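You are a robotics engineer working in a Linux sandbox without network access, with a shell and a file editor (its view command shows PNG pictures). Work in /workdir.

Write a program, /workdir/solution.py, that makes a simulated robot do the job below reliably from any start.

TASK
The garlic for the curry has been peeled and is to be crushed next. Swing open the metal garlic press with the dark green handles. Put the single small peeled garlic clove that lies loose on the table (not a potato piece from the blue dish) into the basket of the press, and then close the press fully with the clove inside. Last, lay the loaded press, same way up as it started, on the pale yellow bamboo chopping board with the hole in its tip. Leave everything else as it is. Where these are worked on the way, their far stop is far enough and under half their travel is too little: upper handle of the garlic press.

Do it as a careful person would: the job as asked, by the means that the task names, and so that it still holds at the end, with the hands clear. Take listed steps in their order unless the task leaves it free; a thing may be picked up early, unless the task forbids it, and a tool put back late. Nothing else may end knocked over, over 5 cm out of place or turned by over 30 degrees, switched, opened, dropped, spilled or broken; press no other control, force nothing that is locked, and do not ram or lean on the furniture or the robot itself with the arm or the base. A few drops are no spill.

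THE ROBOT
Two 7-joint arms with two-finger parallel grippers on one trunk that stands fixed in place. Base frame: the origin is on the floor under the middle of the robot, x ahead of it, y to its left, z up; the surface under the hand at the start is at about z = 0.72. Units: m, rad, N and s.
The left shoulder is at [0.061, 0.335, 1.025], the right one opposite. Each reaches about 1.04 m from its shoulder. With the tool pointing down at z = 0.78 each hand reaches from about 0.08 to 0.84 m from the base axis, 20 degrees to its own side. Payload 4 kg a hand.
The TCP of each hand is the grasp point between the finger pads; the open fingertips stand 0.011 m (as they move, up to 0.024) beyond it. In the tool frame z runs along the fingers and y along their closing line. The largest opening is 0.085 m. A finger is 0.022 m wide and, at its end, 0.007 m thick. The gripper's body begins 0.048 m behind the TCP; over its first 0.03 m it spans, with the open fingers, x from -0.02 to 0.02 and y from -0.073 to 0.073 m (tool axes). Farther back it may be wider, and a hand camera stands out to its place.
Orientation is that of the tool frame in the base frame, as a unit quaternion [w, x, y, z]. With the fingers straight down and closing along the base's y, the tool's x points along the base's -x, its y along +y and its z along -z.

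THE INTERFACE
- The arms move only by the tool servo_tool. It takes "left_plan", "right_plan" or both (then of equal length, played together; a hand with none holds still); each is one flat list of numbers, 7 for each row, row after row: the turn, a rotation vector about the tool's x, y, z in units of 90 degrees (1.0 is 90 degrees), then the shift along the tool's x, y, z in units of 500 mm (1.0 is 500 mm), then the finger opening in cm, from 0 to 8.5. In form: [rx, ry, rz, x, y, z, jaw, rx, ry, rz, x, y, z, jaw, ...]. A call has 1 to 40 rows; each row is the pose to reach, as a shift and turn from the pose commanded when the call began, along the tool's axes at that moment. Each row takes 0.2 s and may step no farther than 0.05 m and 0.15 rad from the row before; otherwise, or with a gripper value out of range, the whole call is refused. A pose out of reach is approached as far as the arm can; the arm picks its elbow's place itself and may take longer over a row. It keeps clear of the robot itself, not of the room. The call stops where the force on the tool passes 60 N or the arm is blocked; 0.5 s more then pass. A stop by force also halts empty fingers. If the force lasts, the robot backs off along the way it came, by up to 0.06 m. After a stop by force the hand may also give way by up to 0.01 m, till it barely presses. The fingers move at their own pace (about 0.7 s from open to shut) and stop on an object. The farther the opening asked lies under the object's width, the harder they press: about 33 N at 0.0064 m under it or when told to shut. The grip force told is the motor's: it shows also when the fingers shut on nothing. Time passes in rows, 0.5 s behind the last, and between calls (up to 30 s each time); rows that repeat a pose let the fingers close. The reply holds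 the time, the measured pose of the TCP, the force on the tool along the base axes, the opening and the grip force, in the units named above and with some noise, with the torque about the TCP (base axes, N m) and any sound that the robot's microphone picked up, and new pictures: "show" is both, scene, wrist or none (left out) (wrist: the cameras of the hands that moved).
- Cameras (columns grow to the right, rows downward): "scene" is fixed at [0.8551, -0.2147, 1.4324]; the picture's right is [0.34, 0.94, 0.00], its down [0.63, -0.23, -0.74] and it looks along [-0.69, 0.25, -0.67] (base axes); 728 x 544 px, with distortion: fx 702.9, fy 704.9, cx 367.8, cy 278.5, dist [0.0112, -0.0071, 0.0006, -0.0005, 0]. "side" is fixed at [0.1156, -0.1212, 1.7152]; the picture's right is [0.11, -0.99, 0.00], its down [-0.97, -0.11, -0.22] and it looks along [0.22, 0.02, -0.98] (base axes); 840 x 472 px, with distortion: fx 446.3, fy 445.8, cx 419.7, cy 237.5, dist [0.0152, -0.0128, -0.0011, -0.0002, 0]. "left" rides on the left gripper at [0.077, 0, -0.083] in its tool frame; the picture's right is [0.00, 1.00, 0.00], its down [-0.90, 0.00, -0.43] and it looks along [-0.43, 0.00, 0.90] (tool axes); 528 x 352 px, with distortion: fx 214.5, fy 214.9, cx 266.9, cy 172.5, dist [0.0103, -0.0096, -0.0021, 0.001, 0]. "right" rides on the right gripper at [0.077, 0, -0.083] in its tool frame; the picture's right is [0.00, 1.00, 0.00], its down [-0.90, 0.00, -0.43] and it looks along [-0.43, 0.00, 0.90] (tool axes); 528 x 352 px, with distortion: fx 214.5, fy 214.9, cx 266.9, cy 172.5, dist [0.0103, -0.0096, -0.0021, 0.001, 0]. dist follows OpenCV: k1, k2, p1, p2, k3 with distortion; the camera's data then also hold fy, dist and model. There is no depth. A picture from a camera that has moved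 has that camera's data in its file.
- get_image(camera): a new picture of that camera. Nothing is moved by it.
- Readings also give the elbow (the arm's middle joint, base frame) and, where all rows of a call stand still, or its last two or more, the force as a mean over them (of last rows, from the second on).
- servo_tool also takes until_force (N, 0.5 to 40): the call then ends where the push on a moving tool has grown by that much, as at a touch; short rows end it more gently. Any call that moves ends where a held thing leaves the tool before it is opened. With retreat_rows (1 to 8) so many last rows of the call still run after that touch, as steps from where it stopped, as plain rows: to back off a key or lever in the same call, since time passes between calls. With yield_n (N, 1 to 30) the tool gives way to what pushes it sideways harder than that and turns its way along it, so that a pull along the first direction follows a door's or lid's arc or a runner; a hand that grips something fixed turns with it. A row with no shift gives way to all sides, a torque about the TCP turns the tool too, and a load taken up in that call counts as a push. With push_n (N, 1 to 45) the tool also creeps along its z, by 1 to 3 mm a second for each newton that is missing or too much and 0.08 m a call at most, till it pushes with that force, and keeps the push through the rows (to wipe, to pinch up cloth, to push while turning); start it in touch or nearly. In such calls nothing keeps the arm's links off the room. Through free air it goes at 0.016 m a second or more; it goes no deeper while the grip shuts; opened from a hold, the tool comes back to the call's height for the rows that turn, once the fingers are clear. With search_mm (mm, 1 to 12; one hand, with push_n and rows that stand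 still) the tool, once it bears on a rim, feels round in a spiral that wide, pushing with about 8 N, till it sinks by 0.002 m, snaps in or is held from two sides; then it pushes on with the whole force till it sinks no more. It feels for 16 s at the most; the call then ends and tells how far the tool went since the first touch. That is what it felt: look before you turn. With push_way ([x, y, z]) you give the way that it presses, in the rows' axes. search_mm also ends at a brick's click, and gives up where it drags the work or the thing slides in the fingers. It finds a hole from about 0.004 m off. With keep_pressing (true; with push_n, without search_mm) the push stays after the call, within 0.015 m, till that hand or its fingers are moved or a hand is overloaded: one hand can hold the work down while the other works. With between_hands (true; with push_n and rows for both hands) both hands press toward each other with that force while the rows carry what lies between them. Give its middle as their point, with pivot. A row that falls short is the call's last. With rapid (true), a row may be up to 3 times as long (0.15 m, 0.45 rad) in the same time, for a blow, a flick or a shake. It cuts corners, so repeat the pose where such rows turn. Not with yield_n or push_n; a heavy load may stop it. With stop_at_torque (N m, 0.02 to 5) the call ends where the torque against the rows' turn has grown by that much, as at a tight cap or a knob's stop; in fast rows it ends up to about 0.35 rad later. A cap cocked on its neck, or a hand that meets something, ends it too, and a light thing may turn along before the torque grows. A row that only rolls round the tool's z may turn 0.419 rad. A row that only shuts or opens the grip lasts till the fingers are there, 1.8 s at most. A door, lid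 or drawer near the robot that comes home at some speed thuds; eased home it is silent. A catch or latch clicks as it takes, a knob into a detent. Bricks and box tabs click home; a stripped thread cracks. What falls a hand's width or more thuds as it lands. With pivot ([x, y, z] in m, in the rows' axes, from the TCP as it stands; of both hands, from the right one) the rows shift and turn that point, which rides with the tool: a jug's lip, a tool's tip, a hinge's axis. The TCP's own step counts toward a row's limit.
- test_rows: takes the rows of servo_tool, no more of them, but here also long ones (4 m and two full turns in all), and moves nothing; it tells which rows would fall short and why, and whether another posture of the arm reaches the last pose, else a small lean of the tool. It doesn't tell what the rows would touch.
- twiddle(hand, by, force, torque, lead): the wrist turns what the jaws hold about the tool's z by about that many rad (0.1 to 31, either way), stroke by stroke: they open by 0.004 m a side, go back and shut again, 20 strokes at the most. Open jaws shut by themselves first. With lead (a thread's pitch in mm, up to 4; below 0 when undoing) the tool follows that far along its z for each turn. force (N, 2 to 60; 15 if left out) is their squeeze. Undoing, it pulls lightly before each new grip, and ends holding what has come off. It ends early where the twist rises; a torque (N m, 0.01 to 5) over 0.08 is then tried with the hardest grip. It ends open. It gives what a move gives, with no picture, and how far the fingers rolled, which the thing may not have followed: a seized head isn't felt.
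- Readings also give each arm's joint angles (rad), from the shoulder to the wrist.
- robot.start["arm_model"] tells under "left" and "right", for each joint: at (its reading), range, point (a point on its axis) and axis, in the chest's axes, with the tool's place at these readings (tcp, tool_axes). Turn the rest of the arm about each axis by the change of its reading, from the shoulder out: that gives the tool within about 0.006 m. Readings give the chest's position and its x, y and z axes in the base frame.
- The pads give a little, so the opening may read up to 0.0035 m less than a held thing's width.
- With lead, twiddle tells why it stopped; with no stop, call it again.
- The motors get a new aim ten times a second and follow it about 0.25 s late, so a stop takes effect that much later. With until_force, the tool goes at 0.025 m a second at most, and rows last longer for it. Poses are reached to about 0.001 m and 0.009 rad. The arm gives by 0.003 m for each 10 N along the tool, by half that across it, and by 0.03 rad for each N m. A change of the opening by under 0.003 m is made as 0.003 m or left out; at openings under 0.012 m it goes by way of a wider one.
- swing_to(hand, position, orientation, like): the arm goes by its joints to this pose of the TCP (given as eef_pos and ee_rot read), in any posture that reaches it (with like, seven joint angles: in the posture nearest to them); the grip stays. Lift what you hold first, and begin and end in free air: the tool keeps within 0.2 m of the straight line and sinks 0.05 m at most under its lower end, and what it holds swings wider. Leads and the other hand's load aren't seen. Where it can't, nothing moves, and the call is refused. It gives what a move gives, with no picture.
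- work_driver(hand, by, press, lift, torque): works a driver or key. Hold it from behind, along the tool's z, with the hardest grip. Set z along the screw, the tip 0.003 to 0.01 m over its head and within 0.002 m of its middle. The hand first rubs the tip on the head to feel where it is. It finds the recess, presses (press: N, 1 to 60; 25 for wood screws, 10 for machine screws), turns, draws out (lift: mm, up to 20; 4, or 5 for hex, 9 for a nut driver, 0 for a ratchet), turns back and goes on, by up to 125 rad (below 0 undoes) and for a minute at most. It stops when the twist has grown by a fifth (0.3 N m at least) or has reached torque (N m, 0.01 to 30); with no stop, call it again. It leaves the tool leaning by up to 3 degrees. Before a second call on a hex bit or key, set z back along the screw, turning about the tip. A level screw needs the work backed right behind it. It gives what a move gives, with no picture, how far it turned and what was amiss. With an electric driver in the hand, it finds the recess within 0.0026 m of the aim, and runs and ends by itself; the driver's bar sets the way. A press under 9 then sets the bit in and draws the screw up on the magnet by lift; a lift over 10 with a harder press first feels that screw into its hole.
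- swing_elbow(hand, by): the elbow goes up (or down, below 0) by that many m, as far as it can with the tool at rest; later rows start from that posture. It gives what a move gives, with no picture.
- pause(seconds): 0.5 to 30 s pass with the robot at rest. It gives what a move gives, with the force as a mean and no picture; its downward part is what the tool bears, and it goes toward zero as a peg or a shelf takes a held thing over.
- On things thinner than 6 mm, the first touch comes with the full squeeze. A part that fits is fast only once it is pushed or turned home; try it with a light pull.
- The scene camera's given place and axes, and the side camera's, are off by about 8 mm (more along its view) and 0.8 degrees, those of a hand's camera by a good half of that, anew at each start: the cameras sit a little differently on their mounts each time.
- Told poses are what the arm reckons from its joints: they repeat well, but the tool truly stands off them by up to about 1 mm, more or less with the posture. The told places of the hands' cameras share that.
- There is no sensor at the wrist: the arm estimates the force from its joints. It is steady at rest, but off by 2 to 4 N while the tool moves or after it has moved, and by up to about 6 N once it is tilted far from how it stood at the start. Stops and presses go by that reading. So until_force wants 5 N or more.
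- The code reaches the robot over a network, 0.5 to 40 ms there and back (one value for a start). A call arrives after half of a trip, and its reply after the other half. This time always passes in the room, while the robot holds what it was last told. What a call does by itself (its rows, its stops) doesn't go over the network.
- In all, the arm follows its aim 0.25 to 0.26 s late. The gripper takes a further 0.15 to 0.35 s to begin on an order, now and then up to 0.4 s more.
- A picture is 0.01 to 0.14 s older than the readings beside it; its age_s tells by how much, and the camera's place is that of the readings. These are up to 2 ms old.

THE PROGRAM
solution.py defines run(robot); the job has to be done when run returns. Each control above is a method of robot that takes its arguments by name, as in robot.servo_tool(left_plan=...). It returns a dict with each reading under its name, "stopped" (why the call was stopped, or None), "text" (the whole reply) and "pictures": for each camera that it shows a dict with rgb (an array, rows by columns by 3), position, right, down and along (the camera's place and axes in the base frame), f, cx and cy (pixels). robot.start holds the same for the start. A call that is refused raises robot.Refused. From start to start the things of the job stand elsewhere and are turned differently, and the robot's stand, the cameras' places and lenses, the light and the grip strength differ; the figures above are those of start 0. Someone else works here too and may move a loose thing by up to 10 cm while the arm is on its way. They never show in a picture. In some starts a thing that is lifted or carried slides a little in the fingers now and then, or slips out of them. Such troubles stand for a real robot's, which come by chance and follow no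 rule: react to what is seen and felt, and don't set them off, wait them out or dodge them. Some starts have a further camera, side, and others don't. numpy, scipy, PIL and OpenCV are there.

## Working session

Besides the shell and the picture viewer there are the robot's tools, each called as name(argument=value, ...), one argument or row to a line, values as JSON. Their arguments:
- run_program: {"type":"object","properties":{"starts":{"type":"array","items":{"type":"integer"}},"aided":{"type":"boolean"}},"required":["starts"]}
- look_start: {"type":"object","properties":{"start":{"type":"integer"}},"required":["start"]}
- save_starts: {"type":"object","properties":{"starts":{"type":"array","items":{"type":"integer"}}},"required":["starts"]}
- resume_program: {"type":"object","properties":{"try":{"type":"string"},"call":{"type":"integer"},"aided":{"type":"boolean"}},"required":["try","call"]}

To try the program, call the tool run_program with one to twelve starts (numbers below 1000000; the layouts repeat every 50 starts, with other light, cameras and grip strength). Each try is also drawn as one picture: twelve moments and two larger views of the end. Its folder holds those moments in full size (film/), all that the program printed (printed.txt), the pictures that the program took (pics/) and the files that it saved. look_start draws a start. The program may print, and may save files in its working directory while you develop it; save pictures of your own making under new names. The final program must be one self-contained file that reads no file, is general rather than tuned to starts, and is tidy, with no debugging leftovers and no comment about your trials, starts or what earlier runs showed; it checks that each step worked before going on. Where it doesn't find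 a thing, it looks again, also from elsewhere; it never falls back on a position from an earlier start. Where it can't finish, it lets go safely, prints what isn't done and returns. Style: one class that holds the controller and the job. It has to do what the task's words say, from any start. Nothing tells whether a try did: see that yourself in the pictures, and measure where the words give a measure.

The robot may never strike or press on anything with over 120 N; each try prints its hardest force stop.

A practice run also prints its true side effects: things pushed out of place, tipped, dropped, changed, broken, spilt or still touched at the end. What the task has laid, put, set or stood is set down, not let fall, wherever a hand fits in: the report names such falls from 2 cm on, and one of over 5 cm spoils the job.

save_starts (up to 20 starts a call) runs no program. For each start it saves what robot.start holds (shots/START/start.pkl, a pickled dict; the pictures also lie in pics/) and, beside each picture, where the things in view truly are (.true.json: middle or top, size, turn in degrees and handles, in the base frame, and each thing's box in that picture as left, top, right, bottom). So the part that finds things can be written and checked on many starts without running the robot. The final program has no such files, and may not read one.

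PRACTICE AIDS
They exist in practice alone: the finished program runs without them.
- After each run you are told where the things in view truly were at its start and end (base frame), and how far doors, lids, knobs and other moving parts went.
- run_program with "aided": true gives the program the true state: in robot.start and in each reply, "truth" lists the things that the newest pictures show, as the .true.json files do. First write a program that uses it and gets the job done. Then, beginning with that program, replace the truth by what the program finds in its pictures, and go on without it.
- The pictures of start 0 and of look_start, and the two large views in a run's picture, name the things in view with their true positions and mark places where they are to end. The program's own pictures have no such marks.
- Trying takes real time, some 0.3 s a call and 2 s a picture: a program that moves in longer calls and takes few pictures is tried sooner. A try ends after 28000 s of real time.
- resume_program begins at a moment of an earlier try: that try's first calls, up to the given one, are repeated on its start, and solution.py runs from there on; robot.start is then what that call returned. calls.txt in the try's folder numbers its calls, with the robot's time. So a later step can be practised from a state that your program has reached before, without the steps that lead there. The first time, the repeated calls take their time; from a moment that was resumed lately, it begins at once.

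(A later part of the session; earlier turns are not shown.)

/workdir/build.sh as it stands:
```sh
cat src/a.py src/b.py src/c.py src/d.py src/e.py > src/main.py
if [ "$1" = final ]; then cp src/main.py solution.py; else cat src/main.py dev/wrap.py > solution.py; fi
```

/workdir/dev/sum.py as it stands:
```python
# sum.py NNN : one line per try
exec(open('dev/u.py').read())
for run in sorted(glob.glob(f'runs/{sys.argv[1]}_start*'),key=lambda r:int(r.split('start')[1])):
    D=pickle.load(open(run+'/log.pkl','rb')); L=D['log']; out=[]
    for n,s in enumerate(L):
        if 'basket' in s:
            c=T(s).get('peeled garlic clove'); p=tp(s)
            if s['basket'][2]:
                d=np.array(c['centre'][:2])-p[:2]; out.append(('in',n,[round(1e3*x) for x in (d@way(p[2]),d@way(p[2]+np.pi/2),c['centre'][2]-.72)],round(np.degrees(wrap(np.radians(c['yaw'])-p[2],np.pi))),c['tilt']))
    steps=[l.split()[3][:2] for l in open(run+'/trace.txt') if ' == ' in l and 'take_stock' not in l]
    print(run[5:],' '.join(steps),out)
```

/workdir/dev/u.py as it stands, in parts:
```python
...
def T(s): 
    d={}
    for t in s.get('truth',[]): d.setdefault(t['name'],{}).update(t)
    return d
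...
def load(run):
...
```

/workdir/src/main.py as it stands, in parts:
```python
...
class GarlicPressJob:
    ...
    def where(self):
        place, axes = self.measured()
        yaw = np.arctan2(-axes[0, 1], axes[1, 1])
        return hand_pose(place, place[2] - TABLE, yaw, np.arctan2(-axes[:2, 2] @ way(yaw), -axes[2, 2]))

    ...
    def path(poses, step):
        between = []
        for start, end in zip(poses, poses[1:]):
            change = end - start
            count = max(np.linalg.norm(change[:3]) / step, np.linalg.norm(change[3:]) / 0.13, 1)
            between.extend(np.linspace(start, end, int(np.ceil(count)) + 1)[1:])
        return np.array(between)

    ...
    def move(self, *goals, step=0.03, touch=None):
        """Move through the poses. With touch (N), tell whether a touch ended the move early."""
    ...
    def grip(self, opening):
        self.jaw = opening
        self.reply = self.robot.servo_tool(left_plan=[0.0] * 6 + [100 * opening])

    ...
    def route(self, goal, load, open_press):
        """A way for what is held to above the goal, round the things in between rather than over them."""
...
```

run_program(
  starts=[29,80,31,132,33,34,35,137,38,39,114,22],
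  aided=true,
)

```text
start 29: the program ran to its end; ended at 278 s after 161 calls; force stops 0; side effects: none; picture: runs/040_start29/film.png
truly, at the start (base frame, m): upper handle of the garlic press middle [0.346, -0.103, 0.752], turned to -0.0 degrees (shut 0.0, open 125.0); peeled garlic clove middle [0.355, -0.148, 0.725], turned 3.0 degrees; basket of the garlic press top [0.414, -0.107, 0.726], turned 177.0 degrees; garlic press middle [0.356, -0.104, 0.738], turned 177.0 degrees; bamboo chopping board top [0.528, 0.139, 0.73], turned 90.0 degrees; bamboo chopping board middle [0.519, 0.149, 0.725], turned 116.0 degrees; peeled onion middle [0.36, 0.156, 0.749], turned 130.0 degrees; piece of carrot middle [0.413, -0.345, 0.738], turned 109.0 degrees; carrot peeling middle [0.597, 0.011, 0.743], turned 91.0 degrees; piece of carrot middle [0.449, -0.354, 0.737], turned -25.0 degrees; carrot peeling middle [0.59, 0.002, 0.746], turned 94.0 degrees; block of curry roux middle [0.412, -0.259, 0.733], turned 90.0 degrees; white dish middle [0.425, -0.375, 0.74], turned 90.0 degrees; piece of carrot middle [0.453, -0.391, 0.738], turned 112.0 degrees; block of curry roux middle [0.379, -0.259, 0.733], turned 90.0 degrees; block of curry roux middle [0.412, -0.221, 0.733], turned 90.0 degrees
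truly, at the end (base frame, m): upper handle of the garlic press middle [0.525, 0.138, 0.763], turned to -0.0 degrees (shut 0.0, open 125.0); peeled garlic clove middle [-12.531, 79.148, -99.995], turned 72.0 degrees; basket of the garlic press top [0.495, 0.199, 0.736], turned -64.0 degrees; garlic press middle [0.521, 0.147, 0.749], turned -64.0 degrees; bamboo chopping board top [0.528, 0.139, 0.73], turned 90.0 degrees; bamboo chopping board middle [0.519, 0.149, 0.725], turned 116.0 degrees; rice cooker lid middle [0.475, -0.61, 0.901], turned to -0.0 degrees (shut 0.0, open 92.0); peeled onion middle [0.36, 0.156, 0.749], turned 130.0 degrees; carrot peeling middle [0.597, 0.011, 0.743], turned 91.0 degrees; carrot peeling middle [0.59, 0.002, 0.746], turned 94.0 degrees; onion skin middle [0.596, -0.018, 0.744], turned 90.0 degrees; curry plate middle [0.755, 0.235, 0.742], turned 90.0 degrees; onion skin middle [0.58, -0.037, 0.751], turned 86.0 degrees; outer onion layer middle [0.627, -0.007, 0.751], turned 90.0 degrees; onion skin middle [0.645, -0.003, 0.737], turned 90.0 degrees; folded paper box middle [0.614, -0.05, 0.74], turned 79.0 degrees
truly, parts that move: upper handle of the garlic press turns from 0 (shut) to 125 (open) degrees: -0 at the start, -0 to 125 on the way, -0 at the end; rice cooker lid turns from 0 (shut) to 92 (open) degrees: -0 at the start, -0 to -0 on the way, -0 at the end; rice cooker COOK key slides from 0 (shut) to 2 (open) mm: -0 at the start, -0 to -0 on the way, -0 at the end; rice cooker OFF key slides from 0 (shut) to 2 (open) mm: -0 at the start, -0 to -0 on the way, -0 at the end
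The loaded press lies shut on the board.
calls 162 t 278.1 cpu 10

start 80: the program ran to its end; ended at 237 s after 141 calls; force stops 0; side effects: none; picture: runs/040_start80/film.png
truly, at the start (base frame, m): upper handle of the garlic press middle [0.418, -0.045, 0.752], turned to -0.0 degrees (shut 0.0, open 125.0); peeled garlic clove middle [0.312, 0.08, 0.725], turned -118.0 degrees; basket of the garlic press top [0.482, -0.068, 0.726], turned 160.0 degrees; garlic press middle [0.428, -0.048, 0.738], turned 160.0 degrees; bamboo chopping board top [0.528, 0.189, 0.73], turned 90.0 degrees; bamboo chopping board middle [0.518, 0.199, 0.725], turned 116.0 degrees; peeled onion middle [0.36, 0.206, 0.749], turned 130.0 degrees; carrot peeling middle [0.597, 0.061, 0.743], turned 91.0 degrees; carrot peeling middle [0.59, 0.052, 0.746], turned 94.0 degrees; onion skin middle [0.58, 0.013, 0.751], turned 86.0 degrees; onion skin middle [0.596, 0.032, 0.744], turned 90.0 degrees; outer onion layer middle [0.627, 0.043, 0.751], turned 90.0 degrees; block of curry roux middle [0.412, -0.171, 0.733], turned 90.0 degrees; block of curry roux middle [0.412, -0.209, 0.733], turned 90.0 degrees; block of curry roux middle [0.379, -0.171, 0.733], turned 90.0 degrees; block of curry roux middle [0.379, -0.209, 0.733], turned 90.0 degrees
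truly, at the end (base frame, m): upper handle of the garlic press middle [0.526, 0.187, 0.763], turned to -0.0 degrees (shut 0.0, open 125.0); peeled garlic clove middle [-12.531, 79.195, -99.994], turned -107.0 degrees; basket of the garlic press top [0.495, 0.248, 0.737], turned -64.0 degrees; garlic press middle [0.521, 0.196, 0.749], turned -64.0 degrees; bamboo chopping board top [0.528, 0.189, 0.73], turned 90.0 degrees; bamboo chopping board middle [0.518, 0.199, 0.725], turned 116.0 degrees; rice cooker lid middle [0.475, -0.56, 0.901], turned to -0.0 degrees (shut 0.0, open 92.0); peeled onion middle [0.36, 0.206, 0.749], turned 130.0 degrees; carrot peeling middle [0.597, 0.061, 0.743], turned 91.0 degrees; carrot peeling middle [0.59, 0.052, 0.746], turned 94.0 degrees; onion skin middle [0.596, 0.032, 0.744], turned 90.0 degrees; curry plate middle [0.755, 0.285, 0.742], turned 90.0 degrees; onion skin middle [0.58, 0.013, 0.751], turned 86.0 degrees; outer onion layer middle [0.627, 0.043, 0.751], turned 90.0 degrees; onion skin middle [0.645, 0.047, 0.737], turned 90.0 degrees; folded paper box middle [0.614, 0.0, 0.74], turned 79.0 degrees
truly, parts that move: upper handle of the garlic press turns from 0 (shut) to 125 (open) degrees: -0 at the start, -0 to 125 on the way, -0 at the end; rice cooker lid turns from 0 (shut) to 92 (open) degrees: -0 at the start, -0 to -0 on the way, -0 at the end; rice cooker OFF key slides from 0 (shut) to 2 (open) mm: -0 at the start, -0 to -0 on the way, -0 at the end; rice cooker COOK key slides from 0 (shut) to 2 (open) mm: -0 at the start, -0 to -0 on the way, -0 at the end
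The loaded press lies shut on the board.
calls 142 t 236.9 cpu 8

start 31: the program ran to its end; ended at 256 s after 151 calls; force stops 0; side effects: none; picture: runs/040_start31/film.png
truly, at the start (base frame, m): upper handle of the garlic press middle [0.431, -0.054, 0.752], turned to -0.0 degrees (shut 0.0, open 125.0); peeled garlic clove middle [0.405, 0.088, 0.725], turned 122.0 degrees; basket of the garlic press top [0.367, -0.031, 0.726], turned -20.0 degrees; garlic press middle [0.421, -0.051, 0.738], turned -20.0 degrees; bamboo chopping board top [0.578, 0.189, 0.73], turned 90.0 degrees; peeled onion middle [0.41, 0.207, 0.749], turned 130.0 degrees; block of curry roux middle [0.429, -0.171, 0.733], turned 90.0 degrees; block of curry roux middle [0.462, -0.171, 0.733], turned 90.0 degrees; block of curry roux middle [0.429, -0.209, 0.733], turned 90.0 degrees; block of curry roux middle [0.462, -0.209, 0.733], turned 90.0 degrees; roux tray middle [0.445, -0.19, 0.73], turned 90.0 degrees; bamboo chopping board middle [0.568, 0.199, 0.725], turned 116.0 degrees; small black dish middle [0.57, -0.185, 0.73], turned 90.0 degrees; piece of carrot middle [0.463, -0.295, 0.738], turned 109.0 degrees; piece of carrot middle [0.499, -0.304, 0.737], turned -25.0 degrees; piece of carrot middle [0.443, -0.328, 0.736], turned 90.0 degrees
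truly, at the end (base frame, m): upper handle of the garlic press middle [0.575, 0.187, 0.763], turned to -0.0 degrees (shut 0.0, open 125.0); peeled garlic clove middle [-12.48, 79.197, -99.995], turned 64.0 degrees; basket of the garlic press top [0.545, 0.248, 0.736], turned -64.0 degrees; garlic press middle [0.571, 0.196, 0.749], turned -64.0 degrees; bamboo chopping board top [0.578, 0.189, 0.73], turned 90.0 degrees; bamboo chopping board middle [0.568, 0.199, 0.725], turned 116.0 degrees; peeled onion middle [0.41, 0.207, 0.749], turned 130.0 degrees; rice cooker lid middle [0.525, -0.56, 0.901], turned to -0.0 degrees (shut 0.0, open 92.0); carrot peeling middle [0.647, 0.061, 0.743], turned 91.0 degrees; carrot peeling middle [0.64, 0.052, 0.746], turned 94.0 degrees; onion skin middle [0.646, 0.032, 0.744], turned 90.0 degrees; curry plate middle [0.805, 0.285, 0.742], turned 90.0 degrees; onion skin middle [0.63, 0.013, 0.751], turned 86.0 degrees; outer onion layer middle [0.677, 0.043, 0.751], turned 90.0 degrees; onion skin middle [0.695, 0.047, 0.737], turned 90.0 degrees; folded paper box middle [0.664, 0.0, 0.74], turned 79.0 degrees
truly, parts that move: upper handle of the garlic press turns from 0 (shut) to 125 (open) degrees: -0 at the start, -0 to 125 on the way, -0 at the end; rice cooker lid turns from 0 (shut) to 92 (open) degrees: -0 at the start, -0 to -0 on the way, -0 at the end; rice cooker OFF key slides from 0 (shut) to 2 (open) mm: -0 at the start, -0 to -0 on the way, -0 at the end
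While opening the press: the press is not where it was.
The loaded press lies shut on the board.
calls 152 t 255.6 cpu 9

start 132: the program ran to its end; ended at 250 s after 144 calls; force stops 0; side effects: none; picture: runs/040_start132/film.png
truly, at the start (base frame, m): upper handle of the garlic press middle [0.361, 0.03, 0.752], turned to -0.0 degrees (shut 0.0, open 125.0); peeled garlic clove middle [0.385, -0.074, 0.725], turned 160.0 degrees; basket of the garlic press top [0.429, 0.035, 0.726], turned -176.0 degrees; garlic press middle [0.371, 0.031, 0.738], turned -176.0 degrees; bamboo chopping board top [0.529, 0.189, 0.73], turned 90.0 degrees; block of curry roux middle [0.411, -0.171, 0.733], turned 90.0 degrees; block of curry roux middle [0.378, -0.171, 0.733], turned 90.0 degrees; block of curry roux middle [0.411, -0.209, 0.733], turned 90.0 degrees; block of curry roux middle [0.378, -0.209, 0.733], turned 90.0 degrees; roux tray middle [0.395, -0.19, 0.73], turned 90.0 degrees; small black dish middle [0.52, -0.185, 0.73], turned 90.0 degrees; peeled onion middle [0.36, 0.206, 0.749], turned 130.0 degrees; piece of carrot middle [0.413, -0.296, 0.738], turned 109.0 degrees; piece of carrot middle [0.449, -0.304, 0.737], turned -25.0 degrees; onion skin middle [0.58, 0.012, 0.751], turned 86.0 degrees; bamboo chopping board middle [0.519, 0.199, 0.725], turned 116.0 degrees
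truly, at the end (base frame, m): upper handle of the garlic press middle [0.525, 0.188, 0.763], turned to -0.0 degrees (shut 0.0, open 125.0); peeled garlic clove middle [-12.499, 79.201, -99.995], turned 54.0 degrees; basket of the garlic press top [0.495, 0.249, 0.736], turned -64.0 degrees; garlic press middle [0.521, 0.197, 0.749], turned -64.0 degrees; bamboo chopping board top [0.529, 0.189, 0.73], turned 90.0 degrees; bamboo chopping board middle [0.519, 0.199, 0.725], turned 116.0 degrees; rice cooker lid middle [0.475, -0.56, 0.901], turned to -0.0 degrees (shut 0.0, open 92.0); peeled onion middle [0.36, 0.206, 0.749], turned 130.0 degrees; carrot peeling middle [0.597, 0.061, 0.743], turned 91.0 degrees; carrot peeling middle [0.59, 0.052, 0.746], turned 94.0 degrees; onion skin middle [0.596, 0.032, 0.744], turned 90.0 degrees; curry plate middle [0.755, 0.285, 0.742], turned 90.0 degrees; onion skin middle [0.58, 0.012, 0.751], turned 86.0 degrees; outer onion layer middle [0.627, 0.043, 0.751], turned 90.0 degrees; onion skin middle [0.645, 0.046, 0.737], turned 90.0 degrees; folded paper box middle [0.614, 0.0, 0.74], turned 79.0 degrees
truly, parts that move: upper handle of the garlic press turns from 0 (shut) to 125 (open) degrees: -0 at the start, -0 to 125 on the way, -0 at the end; rice cooker lid turns from 0 (shut) to 92 (open) degrees: -0 at the start, -0 to -0 on the way, -0 at the end; rice cooker OFF key slides from 0 (shut) to 2 (open) mm: -0 at the start, -0 to -0 on the way, -0 at the end; rice cooker COOK key slides from 0 (shut) to 2 (open) mm: -0 at the start, -0 to -0 on the way, -0 at the end
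The loaded press lies shut on the board.
calls 145 t 249.6 cpu 8

start 33: the program ran to its end; ended at 297 s after 181 calls; force stops 0; side effects: none; picture: runs/040_start33/film.png
truly, at the start (base frame, m): upper handle of the garlic press middle [0.375, -0.047, 0.752], turned to -0.0 degrees (shut 0.0, open 125.0); peeled garlic clove middle [0.528, 0.025, 0.725], turned -80.0 degrees; basket of the garlic press top [0.428, -0.089, 0.726], turned 142.0 degrees; garlic press middle [0.383, -0.053, 0.738], turned 142.0 degrees; bamboo chopping board top [0.579, 0.189, 0.73], turned 90.0 degrees; peeled onion middle [0.41, 0.206, 0.749], turned 130.0 degrees; block of curry roux middle [0.428, -0.209, 0.733], turned 90.0 degrees; block of curry roux middle [0.428, -0.171, 0.733], turned 90.0 degrees; block of curry roux middle [0.461, -0.209, 0.733], turned 90.0 degrees; piece of carrot middle [0.463, -0.296, 0.738], turned 109.0 degrees; block of curry roux middle [0.461, -0.171, 0.733], turned 90.0 degrees; roux tray middle [0.445, -0.19, 0.73], turned 90.0 degrees; piece of carrot middle [0.443, -0.328, 0.736], turned 90.0 degrees; white dish middle [0.475, -0.325, 0.74], turned 90.0 degrees; piece of carrot middle [0.499, -0.304, 0.737], turned -25.0 degrees; bamboo chopping board middle [0.569, 0.199, 0.725], turned 116.0 degrees
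truly, at the end (base frame, m): upper handle of the garlic press middle [0.575, 0.187, 0.763], turned to -0.0 degrees (shut 0.0, open 125.0); peeled garlic clove middle [-12.45, 79.198, -99.995], turned -105.0 degrees; basket of the garlic press top [0.544, 0.248, 0.736], turned -63.0 degrees; garlic press middle [0.57, 0.196, 0.749], turned -63.0 degrees; bamboo chopping board top [0.579, 0.189, 0.73], turned 90.0 degrees; bamboo chopping board middle [0.569, 0.199, 0.725], turned 116.0 degrees; peeled onion middle [0.41, 0.206, 0.749], turned 130.0 degrees; rice cooker lid middle [0.525, -0.56, 0.901], turned to -0.0 degrees (shut 0.0, open 92.0); carrot peeling middle [0.647, 0.061, 0.743], turned 91.0 degrees; carrot peeling middle [0.64, 0.052, 0.746], turned 94.0 degrees; onion skin middle [0.646, 0.032, 0.744], turned 90.0 degrees; curry plate middle [0.805, 0.285, 0.742], turned 90.0 degrees; onion skin middle [0.63, 0.012, 0.751], turned 86.0 degrees; outer onion layer middle [0.677, 0.043, 0.751], turned 90.0 degrees; onion skin middle [0.695, 0.046, 0.737], turned 90.0 degrees; folded paper box middle [0.664, 0.0, 0.74], turned 79.0 degrees
truly, parts that move: upper handle of the garlic press turns from 0 (shut) to 125 (open) degrees: -0 at the start, -0 to 125 on the way, -0 at the end; rice cooker lid turns from 0 (shut) to 92 (open) degrees: -0 at the start, -0 to -0 on the way, -0 at the end; rice cooker OFF key slides from 0 (shut) to 2 (open) mm: -0 at the start, -0 to -0 on the way, -0 at the end; rice cooker COOK key slides from 0 (shut) to 2 (open) mm: -0 at the start, -0 to -0 on the way, -0 at the end
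While opening the press: the load has slipped.
While laying the press on the board: the arm stopped (stopped in row 6 (left hand): the held thing left the tool; the commanded pose is now the measured one).
The loaded press lies shut on the board.
calls 182 t 297.0 cpu 10

start 34: the program ran to its end; ended at 269 s after 166 calls; force stops 0; side effects: none; picture: runs/040_start34/film.png
truly, at the start (base frame, m): upper handle of the garlic press middle [0.295, -0.054, 0.752], turned to -0.0 degrees (shut 0.0, open 125.0); peeled garlic clove middle [0.436, -0.038, 0.725], turned 127.0 degrees; basket of the garlic press top [0.299, -0.122, 0.726], turned 93.0 degrees; garlic press middle [0.296, -0.064, 0.738], turned 93.0 degrees; bamboo chopping board top [0.528, 0.189, 0.73], turned 90.0 degrees; rice cooker lid middle [0.475, -0.56, 0.901], turned to -0.0 degrees (shut 0.0, open 92.0); piece of carrot middle [0.453, -0.341, 0.738], turned 112.0 degrees; piece of carrot middle [0.413, -0.295, 0.738], turned 109.0 degrees; piece of carrot middle [0.449, -0.304, 0.737], turned -25.0 degrees; white dish middle [0.425, -0.325, 0.74], turned 90.0 degrees; piece of carrot middle [0.418, -0.356, 0.737], turned 53.0 degrees; piece of carrot middle [0.393, -0.328, 0.736], turned 90.0 degrees; rice cooker OFF key middle [0.634, -0.514, 0.86], slid to -0.0 (shut 0.0, open 0.002); block of curry roux middle [0.412, -0.209, 0.733], turned 90.0 degrees; block of curry roux middle [0.379, -0.209, 0.733], turned 90.0 degrees; piece of potato middle [0.566, -0.337, 0.734], turned -41.0 degrees
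truly, at the end (base frame, m): upper handle of the garlic press middle [0.525, 0.186, 0.763], turned to -0.0 degrees (shut 0.0, open 125.0); peeled garlic clove middle [-12.53, 79.197, -99.995], turned 73.0 degrees; basket of the garlic press top [0.495, 0.248, 0.736], turned -64.0 degrees; garlic press middle [0.52, 0.195, 0.749], turned -64.0 degrees; bamboo chopping board top [0.528, 0.189, 0.73], turned 90.0 degrees; bamboo chopping board middle [0.518, 0.199, 0.725], turned 116.0 degrees; rice cooker lid middle [0.475, -0.56, 0.901], turned to -0.0 degrees (shut 0.0, open 92.0); peeled onion middle [0.36, 0.206, 0.749], turned 130.0 degrees; carrot peeling middle [0.597, 0.061, 0.743], turned 91.0 degrees; carrot peeling middle [0.59, 0.052, 0.746], turned 94.0 degrees; onion skin middle [0.596, 0.032, 0.744], turned 90.0 degrees; curry plate middle [0.755, 0.285, 0.742], turned 90.0 degrees; onion skin middle [0.58, 0.013, 0.751], turned 86.0 degrees; outer onion layer middle [0.627, 0.043, 0.751], turned 90.0 degrees; onion skin middle [0.645, 0.047, 0.737], turned 90.0 degrees; folded paper box middle [0.614, 0.0, 0.74], turned 79.0 degrees
truly, parts that move: upper handle of the garlic press turns from 0 (shut) to 125 (open) degrees: -0 at the start, -0 to 125 on the way, -0 at the end; rice cooker lid turns from 0 (shut) to 92 (open) degrees: -0 at the start, -0 to -0 on the way, -0 at the end; rice cooker OFF key slides from 0 (shut) to 2 (open) mm: -0 at the start, -0 to -0 on the way, -0 at the end
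While laying the press on the board: the press is not where it was.
The loaded press lies shut on the board.
calls 167 t 269.3 cpu 10

start 35: the program ran to its end; ended at 243 s after 142 calls; force stops 0; side effects: none; picture: runs/040_start35/film.png
truly, at the start (base frame, m): upper handle of the garlic press middle [0.385, -0.125, 0.752], turned to -0.0 degrees (shut 0.0, open 125.0); peeled garlic clove middle [0.354, -0.025, 0.725], turned -56.0 degrees; basket of the garlic press top [0.453, -0.121, 0.726], turned -176.0 degrees; garlic press middle [0.395, -0.124, 0.738], turned -176.0 degrees; bamboo chopping board top [0.578, 0.139, 0.73], turned 90.0 degrees; peeled onion middle [0.41, 0.157, 0.749], turned 130.0 degrees; piece of carrot middle [0.463, -0.345, 0.738], turned 109.0 degrees; block of curry roux middle [0.462, -0.259, 0.733], turned 90.0 degrees; block of curry roux middle [0.429, -0.259, 0.733], turned 90.0 degrees; block of curry roux middle [0.462, -0.221, 0.733], turned 90.0 degrees; piece of carrot middle [0.499, -0.354, 0.737], turned -25.0 degrees; block of curry roux middle [0.429, -0.221, 0.733], turned 90.0 degrees; piece of carrot middle [0.443, -0.378, 0.736], turned 90.0 degrees; white dish middle [0.475, -0.375, 0.74], turned 90.0 degrees; roux tray middle [0.445, -0.24, 0.73], turned 90.0 degrees; piece of carrot middle [0.503, -0.391, 0.738], turned 112.0 degrees
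truly, at the end (base frame, m): upper handle of the garlic press middle [0.576, 0.135, 0.763], turned to -0.0 degrees (shut 0.0, open 125.0); peeled garlic clove middle [-12.481, 79.143, -99.995], turned -94.0 degrees; basket of the garlic press top [0.545, 0.196, 0.737], turned -64.0 degrees; garlic press middle [0.571, 0.144, 0.749], turned -64.0 degrees; bamboo chopping board top [0.578, 0.139, 0.73], turned 90.0 degrees; bamboo chopping board middle [0.569, 0.149, 0.725], turned 116.0 degrees; peeled onion middle [0.41, 0.157, 0.749], turned 130.0 degrees; carrot peeling middle [0.647, 0.011, 0.743], turned 91.0 degrees; carrot peeling middle [0.64, 0.002, 0.746], turned 94.0 degrees; rice cooker lid middle [0.525, -0.61, 0.901], turned to -0.0 degrees (shut 0.0, open 92.0); onion skin middle [0.646, -0.018, 0.744], turned 90.0 degrees; onion skin middle [0.63, -0.037, 0.751], turned 86.0 degrees; curry plate middle [0.805, 0.235, 0.742], turned 90.0 degrees; outer onion layer middle [0.677, -0.007, 0.751], turned 90.0 degrees; onion skin middle [0.695, -0.003, 0.737], turned 90.0 degrees; folded paper box middle [0.664, -0.05, 0.74], turned 79.0 degrees
truly, parts that move: upper handle of the garlic press turns from 0 (shut) to 125 (open) degrees: -0 at the start, -0 to 125 on the way, -0 at the end; rice cooker lid turns from 0 (shut) to 92 (open) degrees: -0 at the start, -0 to -0 on the way, -0 at the end
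The loaded press lies shut on the board.
calls 143 t 243.4 cpu 9

start 137: the program ran to its end; ended at 257 s after 152 calls; force stops 0; side effects: none; picture: runs/040_start137/film.png
truly, at the start (base frame, m): upper handle of the garlic press middle [0.36, -0.055, 0.752], turned to -0.0 degrees (shut 0.0, open 125.0); peeled garlic clove middle [0.325, 0.107, 0.725], turned 76.0 degrees; basket of the garlic press top [0.424, -0.031, 0.726], turned -159.0 degrees; garlic press middle [0.37, -0.051, 0.738], turned -159.0 degrees; bamboo chopping board top [0.528, 0.189, 0.73], turned 90.0 degrees; block of curry roux middle [0.412, -0.171, 0.733], turned 90.0 degrees; block of curry roux middle [0.379, -0.171, 0.733], turned 90.0 degrees; block of curry roux middle [0.412, -0.209, 0.733], turned 90.0 degrees; block of curry roux middle [0.379, -0.209, 0.733], turned 90.0 degrees; roux tray middle [0.395, -0.19, 0.73], turned 90.0 degrees; small black dish middle [0.52, -0.185, 0.73], turned 90.0 degrees; piece of carrot middle [0.413, -0.295, 0.738], turned 109.0 degrees; piece of carrot middle [0.449, -0.304, 0.737], turned -25.0 degrees; peeled onion middle [0.36, 0.206, 0.749], turned 130.0 degrees; onion skin middle [0.58, 0.013, 0.751], turned 86.0 degrees; white dish middle [0.425, -0.325, 0.74], turned 90.0 degrees
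truly, at the end (base frame, m): upper handle of the garlic press middle [0.525, 0.187, 0.763], turned to -0.0 degrees (shut 0.0, open 125.0); peeled garlic clove middle [-12.53, 79.197, -99.995], turned 69.0 degrees; basket of the garlic press top [0.495, 0.248, 0.736], turned -64.0 degrees; garlic press middle [0.521, 0.196, 0.749], turned -64.0 degrees; bamboo chopping board top [0.528, 0.189, 0.73], turned 90.0 degrees; bamboo chopping board middle [0.518, 0.199, 0.725], turned 116.0 degrees; rice cooker lid middle [0.475, -0.56, 0.901], turned to -0.0 degrees (shut 0.0, open 92.0); peeled onion middle [0.36, 0.206, 0.749], turned 130.0 degrees; carrot peeling middle [0.597, 0.061, 0.743], turned 91.0 degrees; carrot peeling middle [0.59, 0.052, 0.746], turned 94.0 degrees; onion skin middle [0.596, 0.032, 0.744], turned 90.0 degrees; curry plate middle [0.755, 0.285, 0.742], turned 90.0 degrees; onion skin middle [0.58, 0.013, 0.751], turned 86.0 degrees; outer onion layer middle [0.627, 0.043, 0.751], turned 90.0 degrees; onion skin middle [0.645, 0.047, 0.737], turned 90.0 degrees; folded paper box middle [0.614, 0.0, 0.74], turned 79.0 degrees
truly, parts that move: upper handle of the garlic press turns from 0 (shut) to 125 (open) degrees: -0 at the start, -0 to 125 on the way, -0 at the end; rice cooker lid turns from 0 (shut) to 92 (open) degrees: -0 at the start, -0 to -0 on the way, -0 at the end; rice cooker OFF key slides from 0 (shut) to 2 (open) mm: -0 at the start, -0 to -0 on the way, -0 at the end; rice cooker COOK key slides from 0 (shut) to 2 (open) mm: -0 at the start, -0 to -0 on the way, -0 at the end
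While opening the press: the press is not where it was.
The loaded press lies shut on the board.
calls 153 t 256.7 cpu 9

start 38: the program ran to its end; ended at 262 s after 151 calls; force stops 0; side effects: none; picture: runs/040_start38/film.png
truly, at the start (base frame, m): upper handle of the garlic press middle [0.353, -0.024, 0.752], turned to -0.0 degrees (shut 0.0, open 125.0); peeled garlic clove middle [0.305, 0.118, 0.725], turned 14.0 degrees; basket of the garlic press top [0.287, -0.042, 0.726], turned 15.0 degrees; garlic press middle [0.343, -0.027, 0.738], turned 15.0 degrees; bamboo chopping board top [0.528, 0.189, 0.73], turned 90.0 degrees; piece of carrot middle [0.449, -0.304, 0.737], turned -25.0 degrees; small black dish middle [0.52, -0.185, 0.73], turned 90.0 degrees; block of curry roux middle [0.412, -0.209, 0.733], turned 90.0 degrees; piece of carrot middle [0.413, -0.295, 0.738], turned 109.0 degrees; block of curry roux middle [0.412, -0.171, 0.733], turned 90.0 degrees; piece of carrot middle [0.453, -0.341, 0.738], turned 112.0 degrees; piece of potato middle [0.583, -0.295, 0.735], turned -87.0 degrees; white dish middle [0.425, -0.325, 0.74], turned 90.0 degrees; block of curry roux middle [0.379, -0.209, 0.733], turned 90.0 degrees; roux tray middle [0.395, -0.19, 0.73], turned 90.0 degrees; block of curry roux middle [0.379, -0.171, 0.733], turned 90.0 degrees
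truly, at the end (base frame, m): upper handle of the garlic press middle [0.526, 0.187, 0.763], turned to -0.0 degrees (shut 0.0, open 125.0); peeled garlic clove middle [-12.531, 79.197, -99.995], turned 87.0 degrees; basket of the garlic press top [0.496, 0.248, 0.736], turned -64.0 degrees; garlic press middle [0.521, 0.196, 0.749], turned -64.0 degrees; bamboo chopping board top [0.528, 0.189, 0.73], turned 90.0 degrees; bamboo chopping board middle [0.518, 0.199, 0.725], turned 116.0 degrees; rice cooker lid middle [0.475, -0.56, 0.901], turned to -0.0 degrees (shut 0.0, open 92.0); peeled onion middle [0.36, 0.206, 0.749], turned 130.0 degrees; carrot peeling middle [0.597, 0.061, 0.743], turned 91.0 degrees; carrot peeling middle [0.59, 0.052, 0.746], turned 94.0 degrees; onion skin middle [0.596, 0.032, 0.744], turned 90.0 degrees; curry plate middle [0.755, 0.285, 0.742], turned 90.0 degrees; onion skin middle [0.58, 0.013, 0.751], turned 86.0 degrees; outer onion layer middle [0.627, 0.043, 0.751], turned 90.0 degrees; onion skin middle [0.645, 0.047, 0.737], turned 90.0 degrees; folded paper box middle [0.614, 0.0, 0.74], turned 79.0 degrees
truly, parts that move: upper handle of the garlic press turns from 0 (shut) to 125 (open) degrees: -0 at the start, -0 to 125 on the way, -0 at the end; rice cooker lid turns from 0 (shut) to 92 (open) degrees: -0 at the start, -0 to -0 on the way, -0 at the end; rice cooker OFF key slides from 0 (shut) to 2 (open) mm: -0 at the start, -0 to -0 on the way, -0 at the end; rice cooker COOK key slides from 0 (shut) to 2 (open) mm: -0 at the start, -0 to -0 on the way, -0 at the end; rice cooker WARM key slides from 0 (shut) to 2 (open) mm: -0 at the start, -0 to -0 on the way, -0 at the end; rice cooker MENU key slides from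 0 (shut) to 2 (open) mm: -0 at the start, -0 to -0 on the way, -0 at the end
The loaded press lies shut on the board.
calls 152 t 261.6 cpu 9

start 39: the program ran to its end; ended at 241 s after 146 calls; force stops 0; side effects: none; picture: runs/040_start39/film.png
truly, at the start (base frame, m): upper handle of the garlic press middle [0.406, -0.108, 0.752], turned to -0.0 degrees (shut 0.0, open 125.0); peeled garlic clove middle [0.309, 0.055, 0.725], turned 145.0 degrees; basket of the garlic press top [0.346, -0.141, 0.726], turned 28.0 degrees; garlic press middle [0.397, -0.113, 0.738], turned 28.0 degrees; bamboo chopping board top [0.528, 0.139, 0.73], turned 90.0 degrees; peeled onion middle [0.36, 0.156, 0.749], turned 130.0 degrees; bamboo chopping board middle [0.519, 0.149, 0.725], turned 116.0 degrees; onion skin middle [0.58, -0.037, 0.751], turned 86.0 degrees; carrot peeling middle [0.597, 0.011, 0.743], turned 91.0 degrees; onion skin middle [0.596, -0.018, 0.744], turned 90.0 degrees; piece of carrot middle [0.413, -0.345, 0.738], turned 109.0 degrees; piece of carrot middle [0.449, -0.354, 0.737], turned -25.0 degrees; block of curry roux middle [0.412, -0.259, 0.733], turned 90.0 degrees; outer onion layer middle [0.627, -0.007, 0.751], turned 90.0 degrees; block of curry roux middle [0.412, -0.221, 0.733], turned 90.0 degrees; white dish middle [0.425, -0.375, 0.74], turned 90.0 degrees
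truly, at the end (base frame, m): upper handle of the garlic press middle [0.525, 0.136, 0.763], turned to -0.0 degrees (shut 0.0, open 125.0); peeled garlic clove middle [-12.53, 79.147, -99.995], turned 70.0 degrees; basket of the garlic press top [0.495, 0.198, 0.736], turned -64.0 degrees; garlic press middle [0.521, 0.146, 0.749], turned -64.0 degrees; bamboo chopping board top [0.528, 0.139, 0.73], turned 90.0 degrees; bamboo chopping board middle [0.518, 0.149, 0.725], turned 116.0 degrees; rice cooker lid middle [0.475, -0.61, 0.901], turned to -0.0 degrees (shut 0.0, open 92.0); peeled onion middle [0.36, 0.156, 0.749], turned 130.0 degrees; carrot peeling middle [0.597, 0.011, 0.743], turned 91.0 degrees; carrot peeling middle [0.59, 0.002, 0.746], turned 94.0 degrees; onion skin middle [0.596, -0.018, 0.744], turned 90.0 degrees; curry plate middle [0.755, 0.235, 0.742], turned 90.0 degrees; onion skin middle [0.58, -0.037, 0.751], turned 86.0 degrees; outer onion layer middle [0.627, -0.007, 0.751], turned 90.0 degrees; onion skin middle [0.645, -0.003, 0.737], turned 90.0 degrees; folded paper box middle [0.614, -0.05, 0.74], turned 79.0 degrees
truly, parts that move: upper handle of the garlic press turns from 0 (shut) to 125 (open) degrees: -0 at the start, -0 to 125 on the way, -0 at the end; rice cooker lid turns from 0 (shut) to 92 (open) degrees: -0 at the start, -0 to -0 on the way, -0 at the end; rice cooker COOK key slides from 0 (shut) to 2 (open) mm: -0 at the start, -0 to -0 on the way, -0 at the end; rice cooker OFF key slides from 0 (shut) to 2 (open) mm: -0 at the start, -0 to -0 on the way, -0 at the end
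The loaded press lies shut on the board.
calls 147 t 241.2 cpu 8

start 114: the program ran to its end; ended at 233 s after 139 calls; force stops 0; side effects: none; picture: runs/040_start114/film.png
truly, at the start (base frame, m): upper handle of the garlic press middle [0.304, -0.012, 0.752], turned to -0.0 degrees (shut 0.0, open 125.0); peeled garlic clove middle [0.415, -0.04, 0.725], turned 68.0 degrees; basket of the garlic press top [0.285, 0.053, 0.726], turned -74.0 degrees; garlic press middle [0.301, -0.003, 0.738], turned -74.0 degrees; bamboo chopping board top [0.529, 0.189, 0.73], turned 90.0 degrees; block of curry roux middle [0.411, -0.171, 0.733], turned 90.0 degrees; block of curry roux middle [0.378, -0.171, 0.733], turned 90.0 degrees; block of curry roux middle [0.411, -0.209, 0.733], turned 90.0 degrees; block of curry roux middle [0.378, -0.209, 0.733], turned 90.0 degrees; roux tray middle [0.395, -0.19, 0.73], turned 90.0 degrees; small black dish middle [0.52, -0.185, 0.73], turned 90.0 degrees; piece of carrot middle [0.413, -0.296, 0.738], turned 109.0 degrees; peeled onion middle [0.36, 0.206, 0.749], turned 130.0 degrees; piece of carrot middle [0.449, -0.304, 0.737], turned -25.0 degrees; white dish middle [0.425, -0.325, 0.74], turned 90.0 degrees; piece of carrot middle [0.393, -0.328, 0.736], turned 90.0 degrees
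truly, at the end (base frame, m): upper handle of the garlic press middle [0.524, 0.187, 0.763], turned to -0.0 degrees (shut 0.0, open 125.0); peeled garlic clove middle [-12.5, 79.202, -99.995], turned 90.0 degrees; basket of the garlic press top [0.494, 0.247, 0.736], turned -64.0 degrees; garlic press middle [0.52, 0.196, 0.749], turned -64.0 degrees; bamboo chopping board top [0.529, 0.189, 0.73], turned 90.0 degrees; bamboo chopping board middle [0.519, 0.199, 0.725], turned 116.0 degrees; rice cooker lid middle [0.475, -0.56, 0.901], turned to -0.0 degrees (shut 0.0, open 92.0); peeled onion middle [0.36, 0.206, 0.749], turned 130.0 degrees; carrot peeling middle [0.597, 0.061, 0.743], turned 91.0 degrees; carrot peeling middle [0.59, 0.052, 0.746], turned 94.0 degrees; onion skin middle [0.596, 0.032, 0.744], turned 90.0 degrees; curry plate middle [0.755, 0.285, 0.742], turned 90.0 degrees; onion skin middle [0.58, 0.012, 0.751], turned 86.0 degrees; outer onion layer middle [0.627, 0.043, 0.751], turned 90.0 degrees; onion skin middle [0.645, 0.046, 0.737], turned 90.0 degrees; folded paper box middle [0.614, 0.0, 0.74], turned 79.0 degrees
truly, parts that move: upper handle of the garlic press turns from 0 (shut) to 125 (open) degrees: -0 at the start, -0 to 125 on the way, -0 at the end; rice cooker lid turns from 0 (shut) to 92 (open) degrees: -0 at the start, -0 to -0 on the way, -0 at the end; rice cooker OFF key slides from 0 (shut) to 2 (open) mm: -0 at the start, -0 to -0 on the way, -0 at the end; rice cooker COOK key slides from 0 (shut) to 2 (open) mm: -0 at the start, -0 to -0 on the way, -0 at the end
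The loaded press lies shut on the board.
calls 140 t 233.4 cpu 8

start 22: the program ran to its end; ended at 242 s after 145 calls; force stops 0; side effects: none; picture: runs/040_start22/film.png
truly, at the start (base frame, m): upper handle of the garlic press middle [0.284, -0.022, 0.752], turned to -0.0 degrees (shut 0.0, open 125.0); peeled garlic clove middle [0.275, 0.057, 0.725], turned 51.0 degrees; basket of the garlic press top [0.35, -0.041, 0.726], turned 164.0 degrees; garlic press middle [0.294, -0.025, 0.738], turned 164.0 degrees; bamboo chopping board top [0.478, 0.189, 0.73], turned 90.0 degrees; dial middle [0.64, -0.185, 0.768], turned to 0.0 degrees (shut 0.0, open 355.0); small black dish middle [0.47, -0.185, 0.73], turned 90.0 degrees; piece of potato middle [0.533, -0.295, 0.735], turned -87.0 degrees; blue dish middle [0.545, -0.325, 0.743], turned 90.0 degrees; piece of potato middle [0.575, -0.311, 0.737], turned 41.0 degrees; piece of potato middle [0.516, -0.337, 0.734], turned -41.0 degrees; rice cooker COOK key middle [0.584, -0.489, 0.86], slid to -0.0 (shut 0.0, open 0.002); piece of carrot middle [0.399, -0.304, 0.737], turned -25.0 degrees; block of curry roux middle [0.362, -0.209, 0.733], turned 90.0 degrees; kitchen timer middle [0.64, -0.185, 0.737], turned 100.0 degrees; block of curry roux middle [0.362, -0.171, 0.733], turned 90.0 degrees
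truly, at the end (base frame, m): upper handle of the garlic press middle [0.475, 0.188, 0.763], turned to -0.0 degrees (shut 0.0, open 125.0); peeled garlic clove middle [-12.58, 79.197, -99.995], turned 72.0 degrees; basket of the garlic press top [0.445, 0.249, 0.736], turned -64.0 degrees; garlic press middle [0.47, 0.197, 0.749], turned -64.0 degrees; bamboo chopping board top [0.478, 0.189, 0.73], turned 90.0 degrees; rice cooker lid middle [0.425, -0.56, 0.901], turned to -0.0 degrees (shut 0.0, open 92.0); bamboo chopping board middle [0.468, 0.199, 0.725], turned 116.0 degrees; peeled onion middle [0.31, 0.206, 0.749], turned 130.0 degrees; carrot peeling middle [0.547, 0.061, 0.743], turned 91.0 degrees; carrot peeling middle [0.54, 0.052, 0.746], turned 94.0 degrees; onion skin middle [0.546, 0.032, 0.744], turned 90.0 degrees; curry plate middle [0.705, 0.285, 0.742], turned 90.0 degrees; onion skin middle [0.53, 0.013, 0.751], turned 86.0 degrees; outer onion layer middle [0.577, 0.043, 0.751], turned 90.0 degrees; onion skin middle [0.595, 0.046, 0.737], turned 90.0 degrees; folded paper box middle [0.564, 0.0, 0.74], turned 79.0 degrees
truly, parts that move: upper handle of the garlic press turns from 0 (shut) to 125 (open) degrees: -0 at the start, -0 to 125 on the way, -0 at the end; dial turns from 0 (shut) to 355 (open) degrees: 0 at the start, 0 to 0 on the way, 0 at the end; rice cooker COOK key slides from 0 (shut) to 2 (open) mm: -0 at the start, -0 to -0 on the way, -0 at the end; rice cooker lid turns from 0 (shut) to 92 (open) degrees: -0 at the start, -0 to -0 on the way, -0 at the end; rice cooker OFF key slides from 0 (shut) to 2 (open) mm: -0 at the start, -0 to -0 on the way, -0 at the end; rice cooker WARM key slides from 0 (shut) to 2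 (open) mm: -0 at the start, -0 to -0 on the way, -0 at the end; rice cooker MENU key slides from 0 (shut) to 2 (open) mm: -0 at the start, -0 to -0 on the way, -0 at the end
The loaded press lies shut on the board.
calls 146 t 241.6 cpu 9
```

```bash
cd /workdir && python3 dev/sum.py 040; cat > /tmp/d1.py <<'EOF'
exec(open('dev/u.py').read())
for run in sorted(glob.glob('runs/0[234]*_start*')):
    try: D=pickle.load(open(run+'/log.pkl','rb'))
    except Exception: continue
    L=D['log'] if isinstance(D,dict) else D
    last={}; ev=[]
    for n,s in enumerate(L):
        if 'pictures' not in s or not s.get('pictures') or s.get('call') not in ('get_image','start'): continue
        for t in s.get('truth',[]):
            nm=t['name']
            if nm not in ('peeled garlic clove','bamboo chopping board','peeled onion','roux tray','small black dish','folded paper box','garlic press') or 'centre' not in t: continue
            c=np.array(t['centre'])
            if nm in last:
                m,c0=last[nm]; d=np.linalg.norm((c-c0)[:2])
                held=any(q['left_gripper_width']<.03 for q in L[m:n+1])
                if 0.002<d<1 and (not held or nm not in('garlic press','peeled garlic clove')): ev.append((nm.split()[-1],m,n,s.get('where','')[:4],round(d*1e3)))
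            last[nm]=(n,c)
    ev=[e for e in ev if e[4]>6 or e[0] not in ('press','clove')]
    if ev: print(run[5:],ev)
EOF
python3 /tmp/d1.py
```

```text
040_start22 su op op lo cl cr la le [('in', 83, [32, 4, 11], -2, 7)]
040_start29 su op op lo cl cr la le [('in', 101, [23, 0, 11], 2, 7)]
040_start31 su op le op op lo cl cr la le [('in', 93, [30, 5, 11], -5, 7)]
040_start33 su op le op op lo cl cr la le la le [('in', 101, [25, 0, 11], 1, 7)]
040_start34 su op op lo cl cr la le la le [('in', 90, [30, 3, 11], 2, 7)]
040_start35 su op op lo cl cr la le [('in', 84, [25, 6, 11], 17, 7)]
040_start38 su op op lo cl cr la le [('in', 89, [29, 4, 11], 14, 7)]
040_start39 su op op lo cl cr la le [('in', 84, [27, 2, 11], 2, 7)]
040_start80 su op op lo cl cr la le [('in', 81, [27, 5, 11], 4, 4)]
040_start114 su op op lo cl cr la le [('in', 79, [31, -2, 11], 17, 7)]
040_start132 su op op lo cl cr la le [('in', 84, [31, 6, 11], -23, 7)]
040_start137 su op le op op lo cl cr la le [('in', 90, [29, 6, 11], -6, 4)]Traceback (most recent call last):
  File "/tmp/d1.py", line 15, in <module>
    held=any(q['left_gripper_width']<.03 for q in L[m:n+1])
  File "/tmp/d1.py", line 15, in <genexpr>
    held=any(q['left_gripper_width']<.03 for q in L[m:n+1])
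             ~^^^^^^^^^^^^^^^^^^^^^^
KeyError: 'left_gripper_width'
```

```bash
cd /workdir && sed -i "s/q\['left_gripper_width'\]<.03/q.get('left_gripper_width',1)<.03/" /tmp/d1.py && python3 /tmp/d1.py
```

```text
023_start0 [('onion', 9, 24, 'open', 7)]
024_start2 [('press', 13, 15, 'open', 55)]
028_start0 [('press', 42, 45, 'open', 54)]
031_start8 [('press', 19, 21, 'open', 64), ('press', 21, 27, 'take', 27)]
033_start12 [('press', 19, 21, 'open', 74), ('press', 21, 27, 'take', 9)]
034_start14 [('press', 38, 41, 'open', 67), ('onion', 116, 125, 'take', 2)]
034_start36 [('press', 125, 127, 'lay_', 51)]
034_start9 [('press', 54, 57, 'take', 29)]
035_start25 [('press', 120, 122, 'lay_', 64)]
040_start137 [('press', 19, 21, 'open', 61)]
040_start31 [('press', 19, 21, 'open', 78)]
040_start34 [('press', 125, 127, 'lay_', 60)]
```

```bash
cd /workdir && cat > /tmp/d2.py <<'EOF'
exec(open('dev/u.py').read())
for run in sorted(glob.glob('runs/0[234]*_start*')):
    try: D=pickle.load(open(run+'/log.pkl','rb'))
    except Exception: continue
    L=D['log'] if isinstance(D,dict) else D
    for n,s in enumerate(L):
        if s.get('stopped') and 'left the tool' in s['stopped']:
            nx=next((q for q in L[n+1:] if q.get('call')=='get_image' and 'garlic press' in T(q)),None)
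            P=T(nx)['garlic press'] if nx else {}
            c=T(nx).get('peeled garlic clove',{}) if nx else {}
            print(run[5:],n,s.get('where'),s['stopped'][:17],'hand',np.round(s['left_eef_pos'],3).tolist(),'w',L[n-1].get('left_gripper_width'),'press',P.get('centre'),P.get('tilt'),'clove',c.get('centre') if s.get('where')=='load_clove' else '')
EOF
python3 /tmp/d2.py; grep -l "load has slipped" runs/0*/printed.txt
```

```text
028_start0 93 load_clove stopped in row 5  hand [0.326, 0.079, 0.812] w 0.014 press [0.332, 0.082, 0.738] 0 clove [0.29, 0.121, 0.725]
028_start2 72 load_clove stopped in row 3  hand [0.395, 0.087, 0.781] w 0.0148 press [0.382, 0.031, 0.738] 0 clove [0.395, 0.082, 0.731]
031_start11 81 load_clove stopped in row 4  hand [0.433, 0.097, 0.782] w 0.014 press [0.418, 0.042, 0.738] 0 clove [0.433, 0.099, 0.731]
031_start8 84 load_clove stopped in row 5  hand [0.251, 0.054, 0.788] w 0.0135 press [0.422, 0.024, 0.738] 0 clove [0.31, -0.201, 0.004]
033_start8 128 lay_on_board stopped in row 6  hand [0.405, 0.02, 0.787] w 0.0231 press [0.411, 0.037, 0.738] 0 clove 
034_start10 123 lay_on_board stopped in row 6  hand [0.384, -0.047, 0.788] w 0.0229 press [0.374, -0.05, 0.738] 0 clove 
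035_start24 123 lay_on_board stopped in row 5  hand [0.433, 0.041, 0.787] w 0.0232 press [0.411, 0.049, 0.738] 0 clove 
035_start26 123 lay_on_board stopped in row 6  hand [0.365, 0.025, 0.788] w 0.0231 press [0.338, 0.031, 0.738] 0 clove 
040_start33 143 lay_on_board stopped in row 6  hand [0.423, -0.004, 0.788] w 0.0229 press [0.425, 0.035, 0.738] 0 clove 
runs/028_start0/printed.txt
runs/040_start33/printed.txt
```

```bash
cd /workdir && cat > dev/inject.py <<'EOF'


_carry = GarlicPressJob.carry
_done = set()


def _dropping(self, goal, load, open_press=None, has_slid=lambda: False):
    import random
    kind = "clove" if open_press is not None else "board" if self.crushed else "press"
    if kind in _done or kind not in KINDS:
        return _carry(self, goal, load, open_press, has_slid)
    _done.add(kind)
    rnd = random.Random(int(self.robot.start["pictures"]["left"]["rgb"].sum()) + len(kind))
    poses = self.path([self.where(), *self.route(goal, load, open_press)], 0.016)
    share = rnd.choice([1, 1, 0.9, 0.8]) if kind == "clove" else rnd.uniform(0.5, 0.9)
    self.move(*poses[:max(3, int(round(share * len(poses))))])
    jaw = self.jaw
    print("DROP", kind, round(share, 2), self.where().round(3))
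    self.grip(0.03)
    self.grip(jaw)
    raise RuntimeError("the load has slipped")


GarlicPressJob.carry = _dropping
KINDS = ("clove",)
EOF
bash build.sh && cat src/main.py dev/inject.py dev/wrap.py > solution.py
```

```text
(no output)
```

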